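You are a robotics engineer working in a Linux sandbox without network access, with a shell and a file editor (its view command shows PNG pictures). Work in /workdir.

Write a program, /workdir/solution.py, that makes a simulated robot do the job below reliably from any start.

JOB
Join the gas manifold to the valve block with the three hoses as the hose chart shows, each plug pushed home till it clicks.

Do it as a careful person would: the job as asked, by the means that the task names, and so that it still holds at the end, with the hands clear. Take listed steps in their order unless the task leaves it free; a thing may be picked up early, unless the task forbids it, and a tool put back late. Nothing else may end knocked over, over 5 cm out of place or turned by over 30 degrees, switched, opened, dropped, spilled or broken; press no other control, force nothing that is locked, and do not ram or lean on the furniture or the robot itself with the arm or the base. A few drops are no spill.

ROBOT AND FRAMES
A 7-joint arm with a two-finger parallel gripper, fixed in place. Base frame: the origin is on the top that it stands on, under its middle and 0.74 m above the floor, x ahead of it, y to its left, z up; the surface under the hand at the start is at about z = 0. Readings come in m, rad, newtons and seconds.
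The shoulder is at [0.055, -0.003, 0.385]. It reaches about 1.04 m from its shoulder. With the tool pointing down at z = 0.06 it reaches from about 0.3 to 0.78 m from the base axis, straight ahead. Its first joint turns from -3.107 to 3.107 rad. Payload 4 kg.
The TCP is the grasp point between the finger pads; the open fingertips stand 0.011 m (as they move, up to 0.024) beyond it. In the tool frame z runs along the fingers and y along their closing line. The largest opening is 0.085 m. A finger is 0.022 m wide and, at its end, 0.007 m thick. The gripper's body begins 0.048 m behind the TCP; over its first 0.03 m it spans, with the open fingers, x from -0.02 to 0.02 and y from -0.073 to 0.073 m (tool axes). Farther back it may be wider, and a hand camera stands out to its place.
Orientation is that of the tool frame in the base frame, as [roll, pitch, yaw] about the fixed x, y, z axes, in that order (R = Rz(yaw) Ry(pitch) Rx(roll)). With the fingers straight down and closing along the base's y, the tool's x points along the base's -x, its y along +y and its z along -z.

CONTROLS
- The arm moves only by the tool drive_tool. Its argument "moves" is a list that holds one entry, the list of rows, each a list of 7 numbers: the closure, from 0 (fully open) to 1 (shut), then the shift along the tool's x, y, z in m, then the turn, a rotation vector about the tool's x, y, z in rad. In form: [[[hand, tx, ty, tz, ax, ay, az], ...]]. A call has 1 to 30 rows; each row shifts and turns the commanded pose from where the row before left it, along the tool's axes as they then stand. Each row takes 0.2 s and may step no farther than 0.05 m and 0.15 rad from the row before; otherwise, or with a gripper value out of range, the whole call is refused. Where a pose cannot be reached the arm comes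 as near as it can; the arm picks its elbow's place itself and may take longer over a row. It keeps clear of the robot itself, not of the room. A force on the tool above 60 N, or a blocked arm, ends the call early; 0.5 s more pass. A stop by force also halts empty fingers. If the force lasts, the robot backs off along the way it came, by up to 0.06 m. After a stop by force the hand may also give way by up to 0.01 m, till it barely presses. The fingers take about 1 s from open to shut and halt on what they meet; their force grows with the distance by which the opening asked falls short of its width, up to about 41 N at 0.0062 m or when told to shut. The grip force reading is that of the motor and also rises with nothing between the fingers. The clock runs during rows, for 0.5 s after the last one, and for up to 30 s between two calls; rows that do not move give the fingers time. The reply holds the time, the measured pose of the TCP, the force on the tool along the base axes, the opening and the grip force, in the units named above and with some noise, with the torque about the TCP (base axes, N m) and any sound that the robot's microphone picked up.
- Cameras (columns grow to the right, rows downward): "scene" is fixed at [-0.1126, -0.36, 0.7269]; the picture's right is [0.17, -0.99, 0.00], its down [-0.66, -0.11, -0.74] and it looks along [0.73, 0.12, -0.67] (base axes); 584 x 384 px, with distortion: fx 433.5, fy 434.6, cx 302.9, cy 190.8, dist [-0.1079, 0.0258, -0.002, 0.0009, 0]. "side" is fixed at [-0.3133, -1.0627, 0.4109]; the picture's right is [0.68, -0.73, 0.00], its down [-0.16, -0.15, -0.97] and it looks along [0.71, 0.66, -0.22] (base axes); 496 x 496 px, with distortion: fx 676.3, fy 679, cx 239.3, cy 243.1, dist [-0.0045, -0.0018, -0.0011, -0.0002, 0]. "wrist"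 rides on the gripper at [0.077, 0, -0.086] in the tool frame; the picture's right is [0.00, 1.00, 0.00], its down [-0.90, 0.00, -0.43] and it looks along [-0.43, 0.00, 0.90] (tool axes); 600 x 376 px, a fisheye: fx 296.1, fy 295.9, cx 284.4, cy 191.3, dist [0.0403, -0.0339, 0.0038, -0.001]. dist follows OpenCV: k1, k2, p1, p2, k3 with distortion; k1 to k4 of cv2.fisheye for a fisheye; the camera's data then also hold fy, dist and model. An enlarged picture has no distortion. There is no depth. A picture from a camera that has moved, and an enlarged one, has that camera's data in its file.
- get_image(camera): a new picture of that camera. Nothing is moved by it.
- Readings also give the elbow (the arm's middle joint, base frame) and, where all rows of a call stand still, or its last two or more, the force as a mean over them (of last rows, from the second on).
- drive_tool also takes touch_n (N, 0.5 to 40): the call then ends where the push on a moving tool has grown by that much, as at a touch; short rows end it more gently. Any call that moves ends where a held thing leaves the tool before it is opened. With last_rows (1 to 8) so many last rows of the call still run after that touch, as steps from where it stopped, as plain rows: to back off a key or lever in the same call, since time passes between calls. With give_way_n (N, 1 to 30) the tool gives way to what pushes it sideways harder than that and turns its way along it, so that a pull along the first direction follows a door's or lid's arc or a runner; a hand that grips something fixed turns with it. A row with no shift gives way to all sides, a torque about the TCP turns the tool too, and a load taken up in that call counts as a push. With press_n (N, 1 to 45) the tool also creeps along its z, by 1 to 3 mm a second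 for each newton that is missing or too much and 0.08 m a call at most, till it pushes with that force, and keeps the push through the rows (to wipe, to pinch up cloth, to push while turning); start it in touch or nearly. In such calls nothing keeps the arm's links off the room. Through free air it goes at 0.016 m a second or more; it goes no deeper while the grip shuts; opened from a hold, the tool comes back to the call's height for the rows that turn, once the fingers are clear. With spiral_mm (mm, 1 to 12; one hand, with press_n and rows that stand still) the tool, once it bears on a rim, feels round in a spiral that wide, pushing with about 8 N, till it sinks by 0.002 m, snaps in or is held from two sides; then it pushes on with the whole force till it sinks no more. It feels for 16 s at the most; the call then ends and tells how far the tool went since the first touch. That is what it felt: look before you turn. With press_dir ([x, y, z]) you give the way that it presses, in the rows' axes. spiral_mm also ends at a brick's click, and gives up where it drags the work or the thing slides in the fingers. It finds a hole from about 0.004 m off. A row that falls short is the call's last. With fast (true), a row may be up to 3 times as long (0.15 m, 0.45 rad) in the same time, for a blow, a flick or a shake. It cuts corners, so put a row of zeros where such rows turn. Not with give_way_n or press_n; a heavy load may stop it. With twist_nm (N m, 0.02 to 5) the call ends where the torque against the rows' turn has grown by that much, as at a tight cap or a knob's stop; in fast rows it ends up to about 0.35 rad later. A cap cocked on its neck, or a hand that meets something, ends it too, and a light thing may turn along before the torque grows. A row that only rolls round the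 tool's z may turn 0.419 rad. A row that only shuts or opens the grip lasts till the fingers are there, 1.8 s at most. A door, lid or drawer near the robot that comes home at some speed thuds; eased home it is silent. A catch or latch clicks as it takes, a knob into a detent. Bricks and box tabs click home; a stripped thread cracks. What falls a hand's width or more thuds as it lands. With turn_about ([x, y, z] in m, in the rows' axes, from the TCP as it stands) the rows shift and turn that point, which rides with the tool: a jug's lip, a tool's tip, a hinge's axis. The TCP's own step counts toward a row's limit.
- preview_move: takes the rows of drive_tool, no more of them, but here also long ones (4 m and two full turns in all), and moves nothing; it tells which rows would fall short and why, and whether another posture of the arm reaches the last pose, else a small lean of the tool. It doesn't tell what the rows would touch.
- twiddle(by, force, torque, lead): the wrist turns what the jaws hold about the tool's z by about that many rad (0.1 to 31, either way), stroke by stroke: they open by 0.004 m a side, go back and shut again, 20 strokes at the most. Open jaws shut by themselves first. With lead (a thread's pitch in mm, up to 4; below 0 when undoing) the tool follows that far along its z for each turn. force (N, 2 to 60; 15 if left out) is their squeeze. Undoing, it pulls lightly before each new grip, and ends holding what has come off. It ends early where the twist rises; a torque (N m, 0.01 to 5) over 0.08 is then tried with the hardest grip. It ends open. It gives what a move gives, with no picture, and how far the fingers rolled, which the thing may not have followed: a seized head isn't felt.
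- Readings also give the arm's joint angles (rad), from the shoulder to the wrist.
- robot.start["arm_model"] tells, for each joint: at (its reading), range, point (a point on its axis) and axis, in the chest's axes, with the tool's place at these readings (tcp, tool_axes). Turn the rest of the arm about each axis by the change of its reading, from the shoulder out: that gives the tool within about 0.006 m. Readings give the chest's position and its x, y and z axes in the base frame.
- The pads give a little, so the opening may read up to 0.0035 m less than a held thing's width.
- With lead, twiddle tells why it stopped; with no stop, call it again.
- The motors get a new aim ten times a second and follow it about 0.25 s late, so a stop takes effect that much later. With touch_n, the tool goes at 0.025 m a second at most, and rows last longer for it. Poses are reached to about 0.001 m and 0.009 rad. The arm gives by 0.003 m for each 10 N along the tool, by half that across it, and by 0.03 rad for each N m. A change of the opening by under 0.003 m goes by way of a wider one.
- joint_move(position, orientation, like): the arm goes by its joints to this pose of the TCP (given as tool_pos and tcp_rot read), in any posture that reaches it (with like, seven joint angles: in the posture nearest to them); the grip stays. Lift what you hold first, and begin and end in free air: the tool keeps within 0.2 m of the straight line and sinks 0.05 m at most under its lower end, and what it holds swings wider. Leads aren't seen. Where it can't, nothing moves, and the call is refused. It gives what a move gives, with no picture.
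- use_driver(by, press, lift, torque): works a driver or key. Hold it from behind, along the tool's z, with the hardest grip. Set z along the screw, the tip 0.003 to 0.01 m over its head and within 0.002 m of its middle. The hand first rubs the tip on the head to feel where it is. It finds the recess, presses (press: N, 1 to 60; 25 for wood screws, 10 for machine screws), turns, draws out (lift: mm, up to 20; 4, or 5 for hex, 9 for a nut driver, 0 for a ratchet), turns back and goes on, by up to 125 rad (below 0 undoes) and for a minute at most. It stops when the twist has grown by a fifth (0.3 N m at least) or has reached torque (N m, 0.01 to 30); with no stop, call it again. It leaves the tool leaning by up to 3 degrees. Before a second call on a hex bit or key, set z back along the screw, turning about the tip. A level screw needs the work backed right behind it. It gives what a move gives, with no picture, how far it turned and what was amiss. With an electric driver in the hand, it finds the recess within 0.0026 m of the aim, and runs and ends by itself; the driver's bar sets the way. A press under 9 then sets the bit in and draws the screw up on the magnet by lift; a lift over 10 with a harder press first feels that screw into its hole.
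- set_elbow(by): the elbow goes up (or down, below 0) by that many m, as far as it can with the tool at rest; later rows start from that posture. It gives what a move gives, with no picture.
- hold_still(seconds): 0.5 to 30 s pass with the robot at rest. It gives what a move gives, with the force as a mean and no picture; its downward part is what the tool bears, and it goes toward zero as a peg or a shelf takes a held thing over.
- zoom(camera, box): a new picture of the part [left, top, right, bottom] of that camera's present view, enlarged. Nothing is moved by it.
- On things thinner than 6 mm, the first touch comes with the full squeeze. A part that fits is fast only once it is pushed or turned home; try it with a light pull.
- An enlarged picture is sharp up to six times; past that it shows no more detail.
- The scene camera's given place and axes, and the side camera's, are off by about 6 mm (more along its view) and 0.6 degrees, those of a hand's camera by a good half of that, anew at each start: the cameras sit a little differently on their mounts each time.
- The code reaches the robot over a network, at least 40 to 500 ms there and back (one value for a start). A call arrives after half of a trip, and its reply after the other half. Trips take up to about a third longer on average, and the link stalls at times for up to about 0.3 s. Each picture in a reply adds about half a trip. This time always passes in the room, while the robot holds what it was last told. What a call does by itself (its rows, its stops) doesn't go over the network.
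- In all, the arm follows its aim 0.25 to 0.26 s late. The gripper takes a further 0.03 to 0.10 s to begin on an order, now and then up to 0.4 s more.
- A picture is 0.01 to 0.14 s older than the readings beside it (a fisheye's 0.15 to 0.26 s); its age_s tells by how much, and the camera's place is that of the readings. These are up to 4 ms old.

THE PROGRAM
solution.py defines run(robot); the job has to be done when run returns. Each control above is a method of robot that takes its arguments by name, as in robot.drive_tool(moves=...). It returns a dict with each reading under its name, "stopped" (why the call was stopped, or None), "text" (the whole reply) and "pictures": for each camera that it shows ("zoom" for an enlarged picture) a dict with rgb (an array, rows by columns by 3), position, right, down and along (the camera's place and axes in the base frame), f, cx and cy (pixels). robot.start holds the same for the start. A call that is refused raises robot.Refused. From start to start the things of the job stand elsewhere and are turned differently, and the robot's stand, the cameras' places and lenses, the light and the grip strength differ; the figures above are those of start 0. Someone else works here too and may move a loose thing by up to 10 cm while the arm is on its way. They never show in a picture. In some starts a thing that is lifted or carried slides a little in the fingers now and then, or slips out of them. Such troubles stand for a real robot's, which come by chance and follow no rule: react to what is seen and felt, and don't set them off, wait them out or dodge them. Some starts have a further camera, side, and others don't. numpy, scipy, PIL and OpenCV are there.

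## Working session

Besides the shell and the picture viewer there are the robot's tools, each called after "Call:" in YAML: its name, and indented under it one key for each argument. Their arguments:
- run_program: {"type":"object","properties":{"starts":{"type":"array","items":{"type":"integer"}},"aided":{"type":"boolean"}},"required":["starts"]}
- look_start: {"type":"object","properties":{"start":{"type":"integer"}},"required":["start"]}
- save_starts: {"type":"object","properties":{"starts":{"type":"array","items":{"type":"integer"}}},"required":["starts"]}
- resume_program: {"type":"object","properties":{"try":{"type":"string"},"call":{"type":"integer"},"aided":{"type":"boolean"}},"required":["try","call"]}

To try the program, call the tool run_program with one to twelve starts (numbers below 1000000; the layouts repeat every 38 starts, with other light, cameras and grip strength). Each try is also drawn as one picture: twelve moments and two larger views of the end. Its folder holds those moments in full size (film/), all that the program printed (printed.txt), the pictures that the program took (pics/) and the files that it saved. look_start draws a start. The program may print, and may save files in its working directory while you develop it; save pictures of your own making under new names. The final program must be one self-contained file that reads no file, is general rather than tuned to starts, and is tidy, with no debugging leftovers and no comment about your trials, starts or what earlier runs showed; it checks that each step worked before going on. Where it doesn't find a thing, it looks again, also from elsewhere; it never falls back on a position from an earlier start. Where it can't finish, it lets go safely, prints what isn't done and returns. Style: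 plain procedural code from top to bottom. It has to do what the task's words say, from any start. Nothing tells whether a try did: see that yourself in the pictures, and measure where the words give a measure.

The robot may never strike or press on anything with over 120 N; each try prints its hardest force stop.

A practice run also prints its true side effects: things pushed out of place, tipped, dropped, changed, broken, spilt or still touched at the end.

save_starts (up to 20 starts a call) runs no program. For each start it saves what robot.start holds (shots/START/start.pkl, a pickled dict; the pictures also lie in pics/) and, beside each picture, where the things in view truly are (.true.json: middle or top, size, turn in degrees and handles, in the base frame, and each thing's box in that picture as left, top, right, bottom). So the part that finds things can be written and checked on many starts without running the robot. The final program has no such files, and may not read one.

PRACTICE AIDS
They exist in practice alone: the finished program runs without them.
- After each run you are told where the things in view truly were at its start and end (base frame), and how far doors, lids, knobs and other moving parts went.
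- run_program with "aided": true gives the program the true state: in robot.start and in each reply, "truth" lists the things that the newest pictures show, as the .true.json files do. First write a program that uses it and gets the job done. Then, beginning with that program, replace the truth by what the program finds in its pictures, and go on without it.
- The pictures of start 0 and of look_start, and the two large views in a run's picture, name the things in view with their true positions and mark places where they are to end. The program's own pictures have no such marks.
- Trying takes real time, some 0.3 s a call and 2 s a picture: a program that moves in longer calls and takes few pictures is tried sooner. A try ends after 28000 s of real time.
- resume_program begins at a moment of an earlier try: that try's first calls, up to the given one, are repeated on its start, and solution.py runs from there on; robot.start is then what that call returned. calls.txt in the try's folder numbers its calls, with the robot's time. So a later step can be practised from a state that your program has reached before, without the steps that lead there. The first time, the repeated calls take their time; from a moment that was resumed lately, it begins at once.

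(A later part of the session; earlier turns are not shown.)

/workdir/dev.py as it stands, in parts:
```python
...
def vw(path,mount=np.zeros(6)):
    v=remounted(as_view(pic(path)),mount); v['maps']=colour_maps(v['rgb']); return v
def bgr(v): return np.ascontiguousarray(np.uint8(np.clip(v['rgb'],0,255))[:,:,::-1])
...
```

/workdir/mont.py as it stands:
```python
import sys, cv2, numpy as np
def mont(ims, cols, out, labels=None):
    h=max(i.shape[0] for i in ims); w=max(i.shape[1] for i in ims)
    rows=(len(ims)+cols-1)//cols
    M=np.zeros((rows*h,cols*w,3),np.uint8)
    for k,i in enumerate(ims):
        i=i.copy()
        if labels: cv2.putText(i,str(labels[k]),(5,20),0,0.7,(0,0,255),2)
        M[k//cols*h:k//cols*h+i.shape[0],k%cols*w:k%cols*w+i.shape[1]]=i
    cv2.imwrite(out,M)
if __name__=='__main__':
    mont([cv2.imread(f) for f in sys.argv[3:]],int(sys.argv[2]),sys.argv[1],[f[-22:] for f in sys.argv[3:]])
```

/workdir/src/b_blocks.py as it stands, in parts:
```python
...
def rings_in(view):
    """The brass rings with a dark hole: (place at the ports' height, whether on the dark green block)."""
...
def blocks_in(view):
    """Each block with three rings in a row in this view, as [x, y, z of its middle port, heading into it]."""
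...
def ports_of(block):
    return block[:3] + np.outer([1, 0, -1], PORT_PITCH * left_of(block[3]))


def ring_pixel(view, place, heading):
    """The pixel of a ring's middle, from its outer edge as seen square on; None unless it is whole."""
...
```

Call:
run_program:
  starts: [24,1,2,3,4,5,7,10,18,31,33,29]

```text
start 24: the program ran to its end; ended at 620 s after 363 calls; force stops 0; side effects: none; picture: runs/011_start24/film.png
truly, at the start (base frame, m): blue hose middle [0.7, -0.147, 0.005]; blue plug middle [0.616, -0.023, 0.01], turned 19.0 degrees; blue plug middle [0.718, -0.009, 0.01], turned 17.0 degrees; black hose middle [0.614, 0.033, 0.006]; black plug middle [0.509, 0.131, 0.009], turned 27.0 degrees; black plug middle [0.597, 0.177, 0.009], turned 26.0 degrees; yellow hose middle [0.693, -0.033, 0.004]; yellow plug middle [0.61, 0.086, 0.009], turned 16.0 degrees; yellow plug middle [0.707, 0.11, 0.009], turned 15.0 degrees
truly, at the end (base frame, m): blue hose middle [0.58, 0.042, 0.026]; blue plug middle [0.435, 0.159, 0.045], turned 1.0 degrees; blue plug middle [0.725, 0.159, 0.045], turned -2.0 degrees; black hose middle [0.601, 0.032, 0.029]; black plug middle [0.49, 0.157, 0.045], turned 0.0 degrees; black plug middle [0.67, 0.158, 0.045], turned 1.0 degrees; yellow hose middle [0.663, 0.034, 0.023]; yellow plug middle [0.545, 0.159, 0.045], turned 1.0 degrees; yellow plug middle [0.78, 0.158, 0.045], turned -1.0 degrees; hose chart middle [0.614, 0.408, 0.161], turned 1.0 degrees
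All six plugs are home.
takes 6 failed 0 shifts 4 pushes 6 surveys 10

start 1: the program ran to its end; ended at 1276 s after 733 calls; force stops 2, the hardest at 62 N; side effects: none; picture: runs/011_start1/film.png
truly, at the start (base frame, m): blue hose middle [0.721, -0.338, 0.004]; blue plug middle [0.689, -0.197, 0.009], turned -7.0 degrees; blue plug middle [0.788, -0.21, 0.009], turned -7.0 degrees; black hose middle [0.256, -0.313, 0.004]; black plug middle [0.282, -0.171, 0.009], turned -31.0 degrees; black plug middle [0.368, -0.222, 0.009], turned -31.0 degrees; yellow hose middle [0.506, -0.313, 0.004]; yellow plug middle [0.514, -0.169, 0.009], turned -23.0 degrees; yellow plug middle [0.606, -0.209, 0.009], turned -23.0 degrees; hose chart middle [0.504, 0.09, 0.161], turned -3.0 degrees
truly, at the end (base frame, m): blue hose middle [0.518, -0.257, 0.031]; blue plug middle [0.386, -0.141, 0.045], turned 1.0 degrees; blue plug middle [0.675, -0.144, 0.045], turned 0.0 degrees; black hose middle [0.525, -0.271, 0.03]; black plug middle [0.44, -0.141, 0.045], turned 0.0 degrees; black plug middle [0.619, -0.142, 0.045], turned -3.0 degrees; yellow hose middle [0.612, -0.266, 0.022]; yellow plug middle [0.495, -0.141, 0.045], turned 0.0 degrees; yellow plug middle [0.729, -0.142, 0.045], turned -2.0 degrees; hose chart middle [0.504, 0.09, 0.161], turned -3.0 degrees
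Not done: blue hose to OXYGEN, black hose to NITROGEN, blue hose to PLASMA.
takes 8 failed 2 shifts 10 pushes 6 surveys 20

start 2: the program ran to its end; ended at 462 s after 214 calls; force stops 0; side effects: none; picture: runs/011_start2/film.png
truly, at the start (base frame, m): blue hose middle [0.846, -0.248, 0.004]; blue plug middle [0.74, -0.15, 0.009], turned 27.0 degrees; blue plug middle [0.829, -0.104, 0.009], turned 27.0 degrees; black hose middle [0.348, -0.092, 0.004]; black plug middle [0.39, 0.046, 0.009], turned -37.0 degrees; black plug middle [0.469, -0.014, 0.009], turned -37.0 degrees; yellow hose middle [0.484, -0.244, 0.004]; yellow plug middle [0.46, -0.102, 0.009], turned -11.0 degrees; yellow plug middle [0.558, -0.12, 0.009], turned -11.0 degrees; hose chart middle [0.546, 0.288, 0.161], turned 1.0 degrees
truly, at the end (base frame, m): blue hose middle [0.58, -0.059, 0.03]; blue plug middle [0.435, 0.059, 0.045], turned 1.0 degrees; blue plug middle [0.725, 0.058, 0.045], turned -1.0 degrees; black hose middle [0.58, -0.071, 0.023]; black plug middle [0.49, 0.059, 0.045], turned 0.0 degrees; black plug middle [0.67, 0.059, 0.045], turned 0.0 degrees; yellow hose middle [0.661, -0.066, 0.023]; yellow plug middle [0.545, 0.059, 0.045], turned 1.0 degrees; yellow plug middle [0.78, 0.059, 0.045], turned -1.0 degrees; hose chart middle [0.546, 0.288, 0.161], turned 1.0 degrees
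All six plugs are home.
takes 6 failed 0 shifts 1 pushes 6 surveys 7

start 3: the program ran to its end; ended at 26 s after 17 calls; force stops 0; side effects: none; picture: runs/011_start3/film.png
truly, at the start (base frame, m): blue hose middle [0.774, 0.423, 0.004]; blue plug middle [0.634, 0.39, 0.009], turned 83.0 degrees; blue plug middle [0.646, 0.489, 0.009], turned 83.0 degrees; black hose middle [0.396, -0.027, 0.004]; black plug middle [0.302, 0.082, 0.009], turned 21.0 degrees; black plug middle [0.396, 0.117, 0.009], turned 21.0 degrees; yellow hose middle [0.591, 0.178, 0.004]; yellow plug middle [0.447, 0.182, 0.009], turned 68.0 degrees; yellow plug middle [0.484, 0.274, 0.009], turned 69.0 degrees; hose chart middle [0.322, 0.433, 0.161], turned 47.0 degrees
truly, at the end (base frame, m): blue hose middle [0.774, 0.423, 0.004]; blue plug middle [0.634, 0.39, 0.009], turned 83.0 degrees; blue plug middle [0.646, 0.489, 0.009], turned 83.0 degrees; black hose middle [0.396, -0.027, 0.004]; black plug middle [0.302, 0.082, 0.009], turned 21.0 degrees; black plug middle [0.396, 0.117, 0.009], turned 21.0 degrees; yellow hose middle [0.591, 0.178, 0.004]; yellow plug middle [0.447, 0.182, 0.009], turned 68.0 degrees; yellow plug middle [0.484, 0.274, 0.009], turned 69.0 degrees; hose chart middle [0.322, 0.433, 0.161], turned 47.0 degrees
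Not done: the ports of the manifold and the valve block were not found, so no hose is joined.

start 4: the program ran to its end; ended at 582 s after 309 calls; force stops 0; side effects: none; picture: runs/011_start4/film.png
truly, at the start (base frame, m): blue hose middle [0.702, -0.32, 0.004]; blue plug middle [0.625, -0.198, 0.009], turned 12.0 degrees; blue plug middle [0.722, -0.177, 0.009], turned 12.0 degrees; black hose middle [0.418, -0.314, 0.004]; black plug middle [0.4, -0.171, 0.009], turned -13.0 degrees; black plug middle [0.498, -0.193, 0.009], turned -14.0 degrees; yellow hose middle [0.533, -0.26, 0.007]; yellow plug middle [0.446, -0.144, 0.01], turned 20.0 degrees; yellow plug middle [0.551, -0.114, 0.009], turned 12.0 degrees
truly, at the end (base frame, m): blue hose middle [0.581, -0.209, 0.027]; blue plug middle [0.436, -0.091, 0.045], turned 2.0 degrees; blue plug middle [0.725, -0.092, 0.045], turned -1.0 degrees; black hose middle [0.606, -0.215, 0.022]; black plug middle [0.49, -0.093, 0.044], turned 0.0 degrees; black plug middle [0.67, -0.092, 0.045], turned 0.0 degrees; yellow hose middle [0.654, -0.214, 0.028]; yellow plug middle [0.545, -0.091, 0.045], turned 1.0 degrees; yellow plug middle [0.779, -0.093, 0.045], turned -2.0 degrees; hose chart middle [0.575, 0.128, 0.161], turned -1.0 degrees
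All six plugs are home.
takes 6 failed 0 shifts 4 pushes 6 surveys 10

start 5: the program ran to its end; ended at 21 s after 17 calls; force stops 0; side effects: none; picture: runs/011_start5/film.png
truly, at the start (base frame, m): blue hose middle [0.809, -0.105, 0.004]; blue plug middle [0.769, 0.033, 0.009], turned -4.0 degrees; blue plug middle [0.868, 0.026, 0.009], turned -4.0 degrees; black hose middle [0.448, -0.129, 0.004]; black plug middle [0.406, 0.009, 0.009], turned -4.0 degrees; black plug middle [0.506, 0.003, 0.009], turned -3.0 degrees; yellow hose middle [0.609, -0.18, 0.004]; yellow plug middle [0.576, -0.039, 0.009], turned -7.0 degrees; yellow plug middle [0.675, -0.051, 0.009], turned -7.0 degrees
truly, at the end (base frame, m): blue hose middle [0.809, -0.105, 0.004]; blue plug middle [0.769, 0.033, 0.009], turned -4.0 degrees; blue plug middle [0.868, 0.026, 0.009], turned -4.0 degrees; black hose middle [0.448, -0.129, 0.004]; black plug middle [0.406, 0.009, 0.009], turned -4.0 degrees; black plug middle [0.506, 0.003, 0.009], turned -3.0 degrees; yellow hose middle [0.609, -0.18, 0.004]; yellow plug middle [0.576, -0.039, 0.009], turned -7.0 degrees; yellow plug middle [0.675, -0.051, 0.009], turned -7.0 degrees; hose chart middle [0.562, 0.305, 0.161], turned -2.0 degrees
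Not done: the ports of the manifold and the valve block were not found, so no hose is joined.

start 7: the program ran to its end; ended at 824 s after 607 calls; force stops 0; side effects: none; picture: runs/011_start7/film.png
truly, at the start (base frame, m): blue hose middle [0.667, 0.346, 0.004]; blue plug middle [0.578, 0.46, 0.009], turned 18.0 degrees; blue plug middle [0.673, 0.49, 0.009], turned 18.0 degrees; black hose middle [0.453, 0.097, 0.004]; black plug middle [0.323, 0.16, 0.009], turned 44.0 degrees; black plug middle [0.395, 0.229, 0.009], turned 44.0 degrees; yellow hose middle [0.634, 0.26, 0.006]; yellow plug middle [0.493, 0.303, 0.009], turned 55.0 degrees; yellow plug middle [0.559, 0.382, 0.009], turned 51.0 degrees
truly, at the end (base frame, m): blue hose middle [0.521, 0.298, 0.024]; blue plug middle [0.337, 0.279, 0.045], turned 46.0 degrees; blue plug middle [0.541, 0.483, 0.045], turned 43.0 degrees; black hose middle [0.498, 0.228, 0.017]; black plug middle [0.376, 0.317, 0.045], turned 45.0 degrees; black plug middle [0.446, 0.335, 0.011], turned 61.0 degrees; yellow hose middle [0.591, 0.357, 0.023]; yellow plug middle [0.417, 0.355, 0.045], turned 47.0 degrees; yellow plug middle [0.58, 0.522, 0.045], turned 43.0 degrees; hose chart middle [0.332, 0.613, 0.161], turned 48.0 degrees
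Not done: black hose to PREFLOW.
takes 6 failed 1 shifts 14 pushes 8 surveys 20

start 10: the program ran to its end; ended at 350 s after 185 calls; force stops 0; side effects: none; picture: runs/011_start10/film.png
truly, at the start (base frame, m): blue hose middle [0.83, -0.162, 0.004]; blue plug middle [0.765, -0.033, 0.009], turned 7.0 degrees; blue plug middle [0.864, -0.021, 0.009], turned 7.0 degrees; black hose middle [0.384, -0.093, 0.004]; black plug middle [0.404, 0.05, 0.009], turned -28.0 degrees; black plug middle [0.492, 0.003, 0.009], turned -28.0 degrees; yellow hose middle [0.714, -0.1, 0.004]; yellow plug middle [0.643, 0.023, 0.009], turned 13.0 degrees; yellow plug middle [0.741, 0.045, 0.009], turned 13.0 degrees; hose chart middle [0.634, 0.359, 0.161], turned -2.0 degrees
truly, at the end (base frame, m): blue hose middle [0.63, -0.009, 0.03]; blue plug middle [0.485, 0.109, 0.045], turned 1.0 degrees; blue plug middle [0.775, 0.108, 0.045], turned -1.0 degrees; black hose middle [0.629, -0.021, 0.023]; black plug middle [0.54, 0.109, 0.045], turned 0.0 degrees; black plug middle [0.72, 0.108, 0.045], turned -1.0 degrees; yellow hose middle [0.71, -0.016, 0.023]; yellow plug middle [0.595, 0.109, 0.045], turned 1.0 degrees; yellow plug middle [0.83, 0.109, 0.045], turned -1.0 degrees; hose chart middle [0.634, 0.359, 0.161], turned -2.0 degrees
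All six plugs are home.
takes 6 failed 0 shifts 0 pushes 6 surveys 6

start 18: the program ran to its end; ended at 487 s after 260 calls; force stops 0; side effects: none; picture: runs/011_start18/film.png
truly, at the start (base frame, m): blue hose middle [0.745, -0.065, 0.007]; blue plug middle [0.684, 0.067, 0.01], turned 7.0 degrees; blue plug middle [0.763, 0.071, 0.01], turned 17.0 degrees; black hose middle [0.221, 0.126, 0.004]; black plug middle [0.238, 0.269, 0.009], turned -27.0 degrees; black plug middle [0.327, 0.223, 0.009], turned -27.0 degrees; yellow hose middle [0.709, 0.022, 0.004]; yellow plug middle [0.588, 0.107, 0.009], turned 34.0 degrees; yellow plug middle [0.675, 0.158, 0.009], turned 38.0 degrees; hose chart middle [0.55, 0.437, 0.161], turned -4.0 degrees
truly, at the end (base frame, m): blue hose middle [0.531, 0.091, 0.031]; blue plug middle [0.385, 0.209, 0.045], turned 1.0 degrees; blue plug middle [0.675, 0.209, 0.045], turned -2.0 degrees; black hose middle [0.528, 0.079, 0.026]; black plug middle [0.44, 0.208, 0.045], turned 0.0 degrees; black plug middle [0.62, 0.208, 0.046], turned 0.0 degrees; yellow hose middle [0.613, 0.084, 0.022]; yellow plug middle [0.495, 0.208, 0.045], turned 1.0 degrees; yellow plug middle [0.73, 0.209, 0.045], turned -1.0 degrees; hose chart middle [0.55, 0.437, 0.161], turned -4.0 degrees
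All six plugs are home.
takes 6 failed 0 shifts 1 pushes 6 surveys 7

start 31: the program ran to its end; ended at 512 s after 265 calls; force stops 0; side effects: none; picture: runs/011_start31/film.png
truly, at the start (base frame, m): blue hose middle [0.523, 0.58, 0.004]; blue plug middle [0.4, 0.656, 0.009], turned 38.0 degrees; blue plug middle [0.479, 0.718, 0.009], turned 38.0 degrees; black hose middle [0.299, 0.261, 0.006]; black plug middle [0.167, 0.317, 0.009], turned 47.0 degrees; black plug middle [0.236, 0.393, 0.009], turned 45.0 degrees; yellow hose middle [0.304, 0.37, 0.004]; yellow plug middle [0.18, 0.434, 0.009], turned 39.0 degrees; yellow plug middle [0.249, 0.508, 0.009], turned 42.0 degrees
truly, at the end (base frame, m): blue hose middle [0.309, 0.441, 0.021]; blue plug middle [0.125, 0.42, 0.045], turned 46.0 degrees; blue plug middle [0.329, 0.625, 0.045], turned 44.0 degrees; black hose middle [0.327, 0.501, 0.037]; black plug middle [0.164, 0.459, 0.045], turned 47.0 degrees; black plug middle [0.291, 0.586, 0.045], turned 44.0 degrees; yellow hose middle [0.362, 0.489, 0.03]; yellow plug middle [0.203, 0.497, 0.045], turned 45.0 degrees; yellow plug middle [0.368, 0.663, 0.045], turned 44.0 degrees; hose chart middle [0.033, 0.667, 0.161], turned 46.0 degrees
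All six plugs are home.
takes 6 failed 0 shifts 1 pushes 6 surveys 7

start 33: the program ran to its end; ended at 495 s after 309 calls; force stops 0; side effects: none; picture: runs/011_start33/film.png
truly, at the start (base frame, m): blue hose middle [0.506, 0.587, 0.003]; blue plug middle [0.407, 0.483, 0.009], turned 117.0 degrees; blue plug middle [0.363, 0.572, 0.009], turned 116.0 degrees; black hose middle [0.423, 0.224, 0.004]; black plug middle [0.279, 0.232, 0.009], turned 67.0 degrees; black plug middle [0.319, 0.324, 0.009], turned 67.0 degrees; yellow hose middle [0.426, 0.452, 0.004]; yellow plug middle [0.287, 0.414, 0.009], turned 85.0 degrees; yellow plug middle [0.296, 0.514, 0.009], turned 85.0 degrees
truly, at the end (base frame, m): blue hose middle [0.31, 0.434, 0.029]; blue plug middle [0.193, 0.285, 0.045], turned 91.0 degrees; blue plug middle [0.192, 0.574, 0.045], turned 88.0 degrees; black hose middle [0.321, 0.428, 0.023]; black plug middle [0.192, 0.34, 0.045], turned 90.0 degrees; black plug middle [0.192, 0.52, 0.045], turned 90.0 degrees; yellow hose middle [0.318, 0.514, 0.029]; yellow plug middle [0.192, 0.396, 0.045], turned 92.0 degrees; yellow plug middle [0.192, 0.63, 0.045], turned 88.0 degrees; hose chart middle [-0.034, 0.444, 0.161], turned 86.0 degrees
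All six plugs are home.
takes 8 failed 2 shifts 2 pushes 6 surveys 10

start 29: the program ran to its end; ended at 427 s after 253 calls; force stops 0; side effects: none; picture: runs/011_start29/film.png
truly, at the start (base frame, m): blue hose middle [0.764, -0.03, 0.006]; blue plug middle [0.765, 0.115, 0.009], turned -19.0 degrees; blue plug middle [0.857, 0.079, 0.009], turned -21.0 degrees; black hose middle [0.309, 0.034, 0.004]; black plug middle [0.32, 0.178, 0.009], turned -25.0 degrees; black plug middle [0.411, 0.136, 0.009], turned -25.0 degrees; yellow hose middle [0.687, -0.081, 0.006]; yellow plug middle [0.57, 0.004, 0.009], turned 34.0 degrees; yellow plug middle [0.653, 0.057, 0.01], turned 37.0 degrees; hose chart middle [0.657, 0.39, 0.161], turned -3.0 degrees
truly, at the end (base frame, m): blue hose middle [0.585, 0.044, 0.023]; blue plug middle [0.435, 0.159, 0.045], turned 0.0 degrees; blue plug middle [0.725, 0.159, 0.045], turned 0.0 degrees; black hose middle [0.602, 0.062, 0.035]; black plug middle [0.49, 0.159, 0.045], turned 1.0 degrees; black plug middle [0.67, 0.159, 0.045], turned -1.0 degrees; yellow hose middle [0.659, 0.033, 0.023]; yellow plug middle [0.545, 0.159, 0.045], turned 0.0 degrees; yellow plug middle [0.78, 0.157, 0.044], turned -2.0 degrees; hose chart middle [0.657, 0.39, 0.161], turned -3.0 degrees
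All six plugs are home.
takes 7 failed 1 shifts 0 pushes 6 surveys 7
```

```bash
cd /workdir && cat > t10.py <<'EOF'
from dev import *
ims=[]
for s in (3,5):
    fs=sorted(glob.glob(f'runs/011_start{s}/pics/*zoom.png'))
    for f in fs:
        v=vw(f); R=rings_in(v); B=blocks_in(v)
        print(s,f[-12:],''.join('G' if g else 'm' for p,g in R),{k[0]:(b.round(3).tolist(),[ring_pixel(v,p,b[3]) is not None for p in ports_of(b)]) for k,b in B.items()})
        ims.append(cv2.resize(bgr(v),(400,400)))
mont(ims,5,'v/a.png')
EOF
python3 t10.py; ls -l --time-style=full-iso runs/011_start*/log.txt | awk '{print $7,$9}' | tr '\n' ' '
```

```text
3 006_zoom.png GGGmmm {'m': ([0.362, 0.184, 0.045, 2.362], [True, True, True]), 'v': ([0.531, 0.355, 0.045, 2.363], [True, True, True])}
3 010_zoom.png GGG {'v': ([0.53, 0.351, 0.045, 2.362], [False, False, False])}
3 013_zoom.png GGG {'v': ([0.53, 0.355, 0.045, 2.363], [False, False, False])}
3 017_zoom.png GGGG {'v': ([0.53, 0.353, 0.045, 2.362], [False, False, False])}
3 020_zoom.png GGG {'v': ([0.529, 0.353, 0.045, 2.365], [False, False, False])}
5 006_zoom.png mmmGGG {'m': ([0.484, 0.077, 0.045, 1.572], [True, True, True]), 'v': ([0.728, 0.077, 0.045, 1.57], [True, True, True])}
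5 010_zoom.png GGG {'v': ([0.723, 0.072, 0.045, 1.568], [False, False, False])}
5 013_zoom.png GGG {'v': ([0.726, 0.075, 0.045, 1.575], [False, False, False])}
5 017_zoom.png GGG {'v': ([0.724, 0.073, 0.045, 1.574], [False, False, False])}
5 020_zoom.png GGG {'v': ([0.723, 0.075, 0.045, 1.574], [False, False, False])}
21:29:58.003581890 runs/011_start1/log.txt 21:07:00.581130401 runs/011_start10/log.txt 21:10:38.512459788 runs/011_start18/log.txt 21:08:32.217095014 runs/011_start2/log.txt 21:15:53.910084767 runs/011_start24/log.txt 21:08:39.436245628 runs/011_start29/log.txt 21:10:33.146052679 runs/011_start31/log.txt 21:11:52.183976422 runs/011_start33/log.txt 21:12:50.543557274 runs/011_start4/log.txt 21:18:26.026261849 runs/011_start7/log.txt 
```

View /workdir/v/a.png

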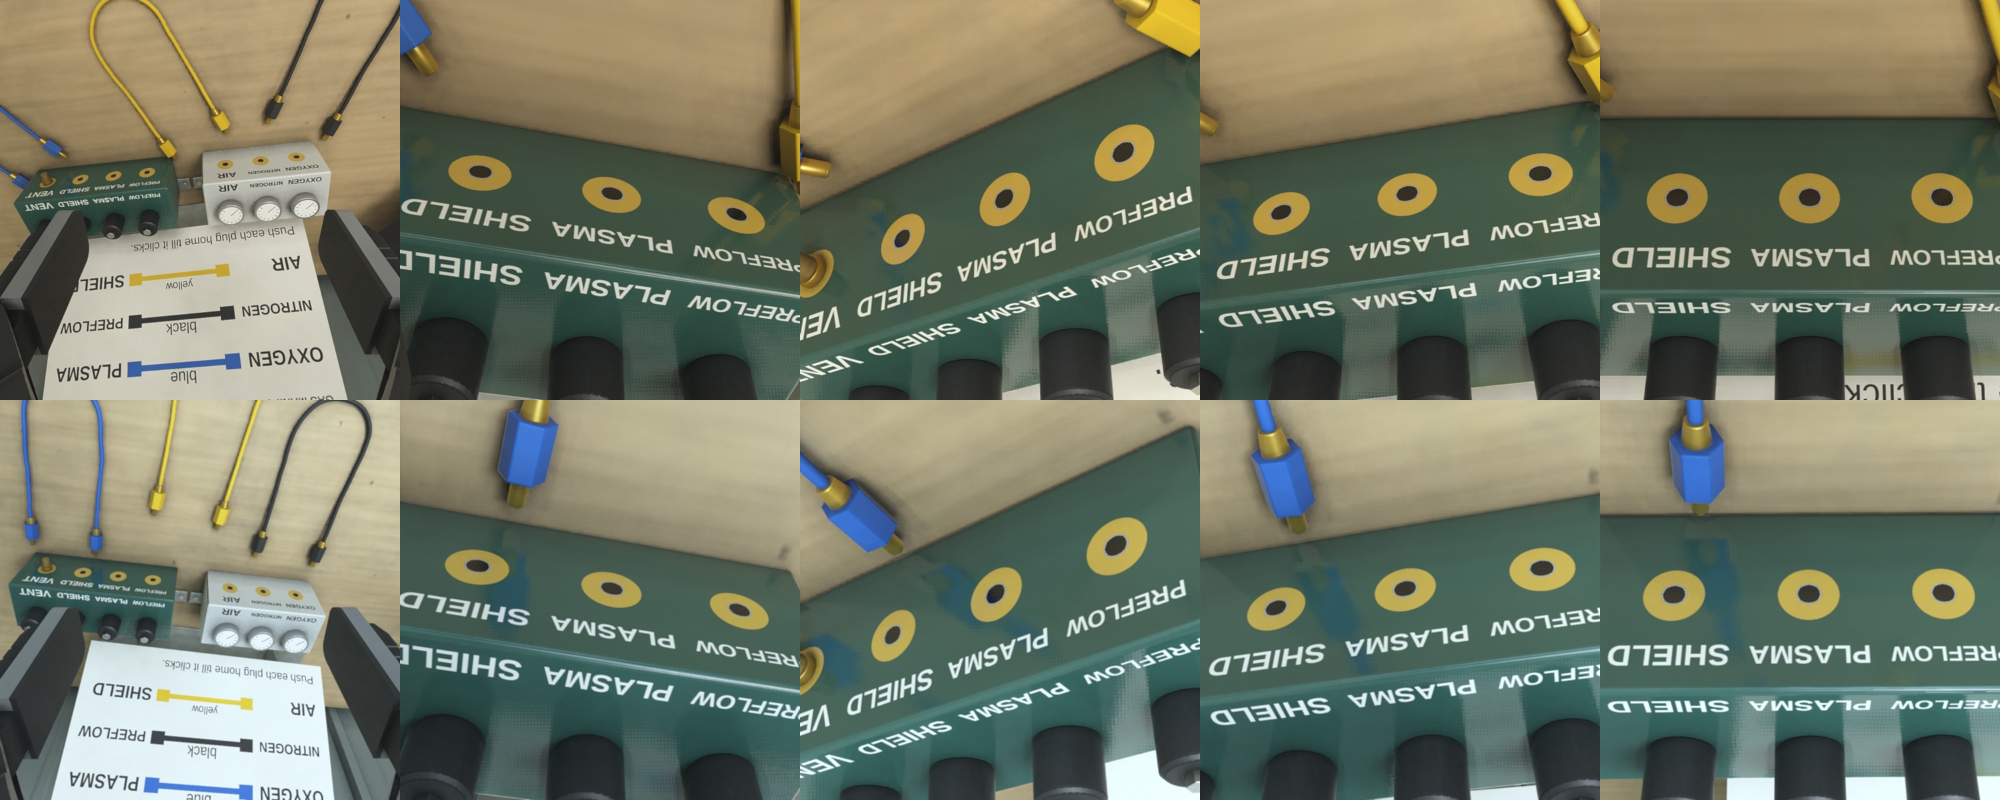

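```bash
cd /workdir && ls && wc -l src/* && cat build.py && cat src/a_base.py
```

```text
build.py
dev.py
h1.py
he0.npy
lib.py
m1.py
m2.py
m3.py
mont.py
mot.py
pics
runs
shots
solution.py
src
start0
t1.py
t10.py
t2.py
t3.py
t4.py
t5.py
t6.py
t7.py
t8.py
t9.py
v
  287 src/a_base.py
  186 src/b_blocks.py
  199 src/c_plugs.py
  132 src/d_plan.py
  247 src/e_act.py
   36 src/f_run.py
   11 src/wake.txt
   51 src/z_dbg.py
 1149 total
import glob,sys,re
parts=sorted(glob.glob('/workdir/src/[a-y]_*.py'))
s="".join(open(f).read() for f in parts)
if len(sys.argv)>1 and sys.argv[1]=='final':
    s="".join(l for l in s.splitlines(True) if '#DBG' not in l)
else:
    s+=open('/workdir/src/z_dbg.py').read()
open('/workdir/solution.py','w').write(s)
compile(s,'solution.py','exec'); print(len(s.splitlines()),'lines')
"""Join the gas manifold to the valve block with the three hoses, as the hose chart shows.

Lengths are in m and angles in rad. A heading is a direction on the bench top. A plug is given by
the centre of its hexagonal body and by its axes: toward the nose, to the left and up.
"""
import itertools

import cv2
import numpy as np
from scipy.optimize import least_squares
from scipy.spatial.transform import Rotation

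# The hose chart, and the ports of each block from left to right.
CHART = {"yellow": ("AIR", "SHIELD"), "black": ("NITROGEN", "PREFLOW"), "blue": ("OXYGEN", "PLASMA")}
PORTS = {"manifold": ("OXYGEN", "NITROGEN", "AIR"), "valve block": ("PREFLOW", "PLASMA", "SHIELD")}

# The blocks.
PORT_PITCH = 0.055
PORT_HEIGHT = 0.045
RING_RADIUS = 0.012
BLOCK_HEIGHT = 0.09
KNOB_HEIGHT = 0.12

# The plugs and hoses.
BODY_HALF = 0.013
BODY_RADIUS = 0.0104
NOSE_RADIUS = 0.004
NOSE_END = 0.027
FERRULE_END = -0.023
FERRULE_RADII = (0.006, 0.0045)
HOSE_RADIUS = 0.003
RESTING_HEIGHT = 0.009

# The robot.
OPENING = 0.085
FINGERTIP = 0.0235
WRIST_TO_TCP = 0.309
REACH = (0.26, 0.72)
TWIST_LIMIT = 2.85
CAMERA = np.array([0.077, 0.0, -0.086])
CAMERA_DIP = np.radians(64.5)
TRAVEL_HEIGHT = 0.155
CARRY_HEIGHT = 0.098
LEAN = 0.2
UP = np.array([0.0, 0.0, 1.0])


# ---------------------------------------------------------------- geometry

def wrap(angle):
    return (angle + np.pi) % (2 * np.pi) - np.pi


def ahead(heading):
    return np.stack([np.cos(heading), np.sin(heading), np.zeros_like(heading)], axis=-1)


def left_of(heading):
    return ahead(heading + np.pi / 2)


def turn(vector):
    return Rotation.from_rotvec(vector).as_matrix()


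def tool_frame(heading, lean=0.0, roll=0.0):
    """Fingers down, camera behind; lean swings the fingertips forward and roll swings them left."""
    return Rotation.from_euler("yxz", [-lean, roll, heading]).as_matrix() @ np.diag([-1.0, 1.0, -1.0])


def heading_of(frame):
    return np.arctan2(-frame[0, 1], frame[1, 1])


def pointing(plug):
    return np.arctan2(plug["axes"][1, 0], plug["axes"][0, 0])


def grid(*ranges):
    return np.array(list(itertools.product(*ranges)), float)


# ---------------------------------------------------------------- moving the arm

def take(arm, reply):
    """Keep the newest readings, and what was heard."""
    arm["now"] = reply
    arm["place"] = np.array(reply["tool_pos"], float)
    arm["frame"] = Rotation.from_euler("xyz", reply["tcp_rot"]).as_matrix()
    arm["heard"] += " " + str(reply.get("heard", ""))
    return reply


def drive(arm, steps, **options):
    """Run steps of six numbers with the present grip, till they end or one is stopped."""
    rows = [[arm["grip"]] + [float(value) for value in step] for step in steps]
    for first in range(0, len(rows), 30):
        reply = take(arm, arm["robot"].drive_tool(moves=[rows[first:first + 30]], **options))
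        if reply["stopped"]:
            return False
    return True


def bearing(arm, place):
    return np.arctan2(place[1] - arm["shoulder"][1], place[0] - arm["shoulder"][0])


def twist(arm, place, heading):
    """How far the last joint has to turn for this heading."""
    return wrap(heading + np.pi - bearing(arm, place))


def within_twist(arm, place, heading):
    needed = twist(arm, place, heading)
    return heading + np.clip(needed, -TWIST_LIMIT, TWIST_LIMIT) - needed


def stretch(arm, place, frame):
    """The distance from the shoulder to the wrist."""
    return np.linalg.norm(place - WRIST_TO_TCP * frame[:, 2] - arm["shoulder"])


def reaches(arm, place, frame):
    return REACH[0] <= stretch(arm, place, frame) <= REACH[1] and abs(twist(arm, place, heading_of(frame))) < TWIST_LIMIT + 0.1


def within_reach(arm, place, frame):
    """The nearest place at the same height that the arm reaches."""
    outward = ahead(bearing(arm, place))
    for _ in range(40):
        distance = stretch(arm, place, frame)
        place = place + outward * (np.clip(distance, *REACH) - distance)
    return place


def steps_between(arm, start, goal, pace):
    """Steps along a straight line, turning the way round that the last joint allows."""
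    (place, frame), (goal_place, goal_frame) = start, goal
    swing = (twist(arm, goal_place, heading_of(goal_frame)) - twist(arm, place, heading_of(frame))
             + wrap(bearing(arm, goal_place) - bearing(arm, place)))
    tilt = Rotation.from_matrix(frame.T @ turn(-swing * UP) @ goal_frame).as_rotvec()
    count = 1 + int(max(np.linalg.norm(goal_place - place) / pace, (abs(swing) + np.linalg.norm(tilt)) / 0.14))
    frames = [turn(share * swing * UP) @ frame @ turn(share * tilt) for share in np.linspace(0, 1, count + 1)]
    return [np.r_[this.T @ (goal_place - place) / count, Rotation.from_matrix(this.T @ following).as_rotvec()]
            for this, following in zip(frames, frames[1:])]


def move(arm, *poses, pace=0.04, **options):
    """Go through these poses (place, frame) and come to rest; False if something stopped it."""
    steps, start = [], (arm["place"], arm["frame"])
    for pose in poses:
        steps += steps_between(arm, start, pose, pace) + [np.zeros(6)]
        start = pose
    return drive(arm, steps, **options)


def trim(arm, place, frame, tolerance=0.0008):
    """Take up what a move has left over."""
    for _ in range(3):
        if np.linalg.norm(place - arm["place"]) < tolerance or not move(arm, (place, frame), pace=0.01):
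            break
    return np.linalg.norm(place - arm["place"])


def travel(arm, place, frame):
    """Go to a pose by way of a height that clears the blocks."""
    height = max(TRAVEL_HEIGHT, min(place[2], arm["place"][2]))
    poses = [(place, frame)]
    if place[2] < height - 0.005:
        poses.insert(0, (within_reach(arm, np.r_[place[:2], height], frame), frame))
    if arm["place"][2] < height - 0.005:
        poses.insert(0, (within_reach(arm, np.r_[arm["place"][:2], height], arm["frame"]), arm["frame"]))
    return move(arm, *poses)


def set_opening(arm, width):
    """The opening that the next rows ask for."""
    arm["grip"] = float(np.clip(1 - width / OPENING, 0, 1))


def work_fingers(arm, width):
    set_opening(arm, width)
    drive(arm, [np.zeros(6)])
    return arm["now"]["finger_gap"]


# ---------------------------------------------------------------- cameras

def as_view(picture):
    u, _, vt = np.linalg.svd(np.column_stack([picture["right"], picture["down"], picture["along"]]))
    return {"rgb": np.asarray(picture["rgb"], np.float32), "eye": np.array(picture["position"], float), "axes": u @ vt,
            "focal": np.array([picture["f"], picture.get("fy", picture["f"])], float),
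            "centre": np.array([picture["cx"], picture["cy"]], float),
            "model": picture.get("model"), "dist": np.array(picture.get("dist", []), float)}


def remounted(view, mount):
    """The view with the camera shifted and turned on its mount."""
    return dict(view, eye=view["eye"] + view["axes"] @ mount[:3], axes=view["axes"] @ turn(mount[3:]))


def project(view, points):
    """Pixels of points; the hand camera is a fisheye, and its enlarged pictures have no distortion."""
    seen = (np.asarray(points) - view["eye"]) @ view["axes"]
    if view["model"] != "fisheye":
        return seen[..., :2] / np.maximum(seen[..., 2:], 1e-3) * view["focal"] + view["centre"]
    across = np.hypot(seen[..., :1], seen[..., 1:2]) + 1e-12
    angle = np.minimum(np.arctan2(across, seen[..., 2:]), 1.4)
    bent = angle * np.polyval(np.r_[view["dist"][::-1], 1.0], angle ** 2)
    return seen[..., :2] / across * bent * view["focal"] + view["centre"]


def at_height(view, pixel, height):
    """The point at this height that a pixel shows."""
    flat = ((np.asarray(pixel, float) - view["centre"]) / view["focal"]).reshape(1, 1, 2)
    if view["model"] == "fisheye":
        flat = cv2.fisheye.undistortPoints(flat, np.eye(3), view["dist"])
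    elif view["dist"].size:
        flat = cv2.undistortPoints(flat, np.eye(3), view["dist"])
    ray = view["axes"] @ np.r_[flat.ravel(), 1.0]
    return view["eye"] + ray * (height - view["eye"][2]) / min(ray[2], -1e-3)


def sample(image, pixels):
    """The image between its pixels, and zero outside of it."""
    flat = np.asarray(pixels, np.float32).reshape(-1, 2)
    padded = np.resize(flat, (len(flat) // 1024 + 1, 1024, 2))
    values = cv2.remap(image, padded, None, cv2.INTER_LINEAR)
    return values.reshape((-1,) + image.shape[2:])[:len(flat)].reshape(np.shape(pixels)[:-1] + image.shape[2:])


def ramp(values, low, high):
    return np.clip((values - low) / (high - low), 0, 1).astype(np.float32)


def colour_maps(rgb):
    """How much each pixel looks like each colour, from 0 to 1, with the wood as the reference."""
    red, green, blue = np.log(cv2.GaussianBlur(rgb, (0, 0), 0.7) + 8).transpose(2, 0, 1)
    light, cold, verdant = (red + green) / 2, blue - (red + green) / 2, green - red
    wood = (cold > -0.6) & (cold < -0.17) & (verdant > -0.3) & (verdant < 0) & (light > 4.3)
    usual = [np.median(part[wood]) for part in (light, cold, verdant)] if wood.mean() > 0.04 else [5.0, -0.34, -0.13]
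    light, cold, verdant = light - usual[0], cold - usual[1], verdant - usual[2]
    gold = ramp(cold, -0.2, -0.5)
    return {"brass": gold, "yellow": gold,
            "blue": ramp(cold, 0.5, 0.8),
            "green": ramp(verdant, 0.22, 0.36) * ramp(verdant / 2 - cold, -0.3, -0.22),
            "black": ramp(light, -0.4, -0.7) * ramp(cold, 0.0, 0.16) * ramp(cold, 0.75, 0.55) * ramp(verdant, 0.4, 0.28)}


def hand_points(opening):
    """Corners of the fingers, their links, the gripper's body and the camera, in the tool's axes."""
    half = opening / 2
    points = np.vstack([grid((-0.011, 0.011), (half, half + 0.008), (FINGERTIP, 0.012)),
                        grid((-0.0135, 0.0135), (half + 0.017,), (0.008, -0.006)),
                        grid((-0.0195, 0.0195), (half, half + 0.022), (-0.016, -0.032, -0.048, -0.064)),
                        grid((-0.012, 0.012), (half + 0.036,), (-0.02, -0.04)),
                        grid((-0.02, 0.02), (0.04, 0.07), (-0.055, -0.078)),
                        grid((-0.04, 0.04), (0.0, 0.035), (-0.078, -0.12, -0.2)),
                        grid((-0.065, 0.1), (0.02,), (-0.08, -0.13))])
    return np.r_[points, points * [1, -1, 1]]


def look(arm, target, size):
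    """An enlarged view of about this size around a target; its colour maps leave the fingers out."""
    drive(arm, [np.zeros(6)])
    lens = dict(arm["lens"], eye=arm["place"] + arm["frame"] @ CAMERA, axes=arm["frame"] @ arm["lens"]["axes"])
    lens = remounted(lens, arm["mount"])
    extent = np.array(lens["rgb"].shape[1::-1])
    half = min(lens["focal"][0] * np.arctan2(size / 2, np.linalg.norm(target - lens["eye"])), extent.min() / 2)
    middle = np.clip(project(lens, target), half, extent - half)
    box = [int(round(edge)) for edge in np.r_[middle - half, middle + half]]
    view = remounted(as_view(arm["robot"].zoom(camera="wrist", box=box)["pictures"]["zoom"]), arm["mount"])
    fingers = hand_points(arm["now"]["finger_gap"])
    uncovered = np.ones(view["rgb"].shape[:2], np.float32)
    for side in (1, -1):
        corners = fingers[(side * fingers[:, 1] > 0) & (fingers[:, 2] > -0.05)]
        cv2.fillConvexPoly(uncovered, cv2.convexHull(np.int32(project(view, arm["place"] + corners @ arm["frame"].T))), 0)
    return dict(view, maps={name: values * uncovered for name, values in colour_maps(view["rgb"]).items()})


def viewpoint(arm, target, heading, dip, distance, lean=None):
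    """The tool's pose for looking along a heading and down by dip at a target, as nearly as it can."""
    frame = tool_frame(within_twist(arm, target, heading), CAMERA_DIP - dip if lean is None else lean)
    eye = target - distance * (np.cos(dip) * ahead(heading) - np.sin(dip) * UP)
    return within_reach(arm, eye - frame @ CAMERA, frame), frame
```

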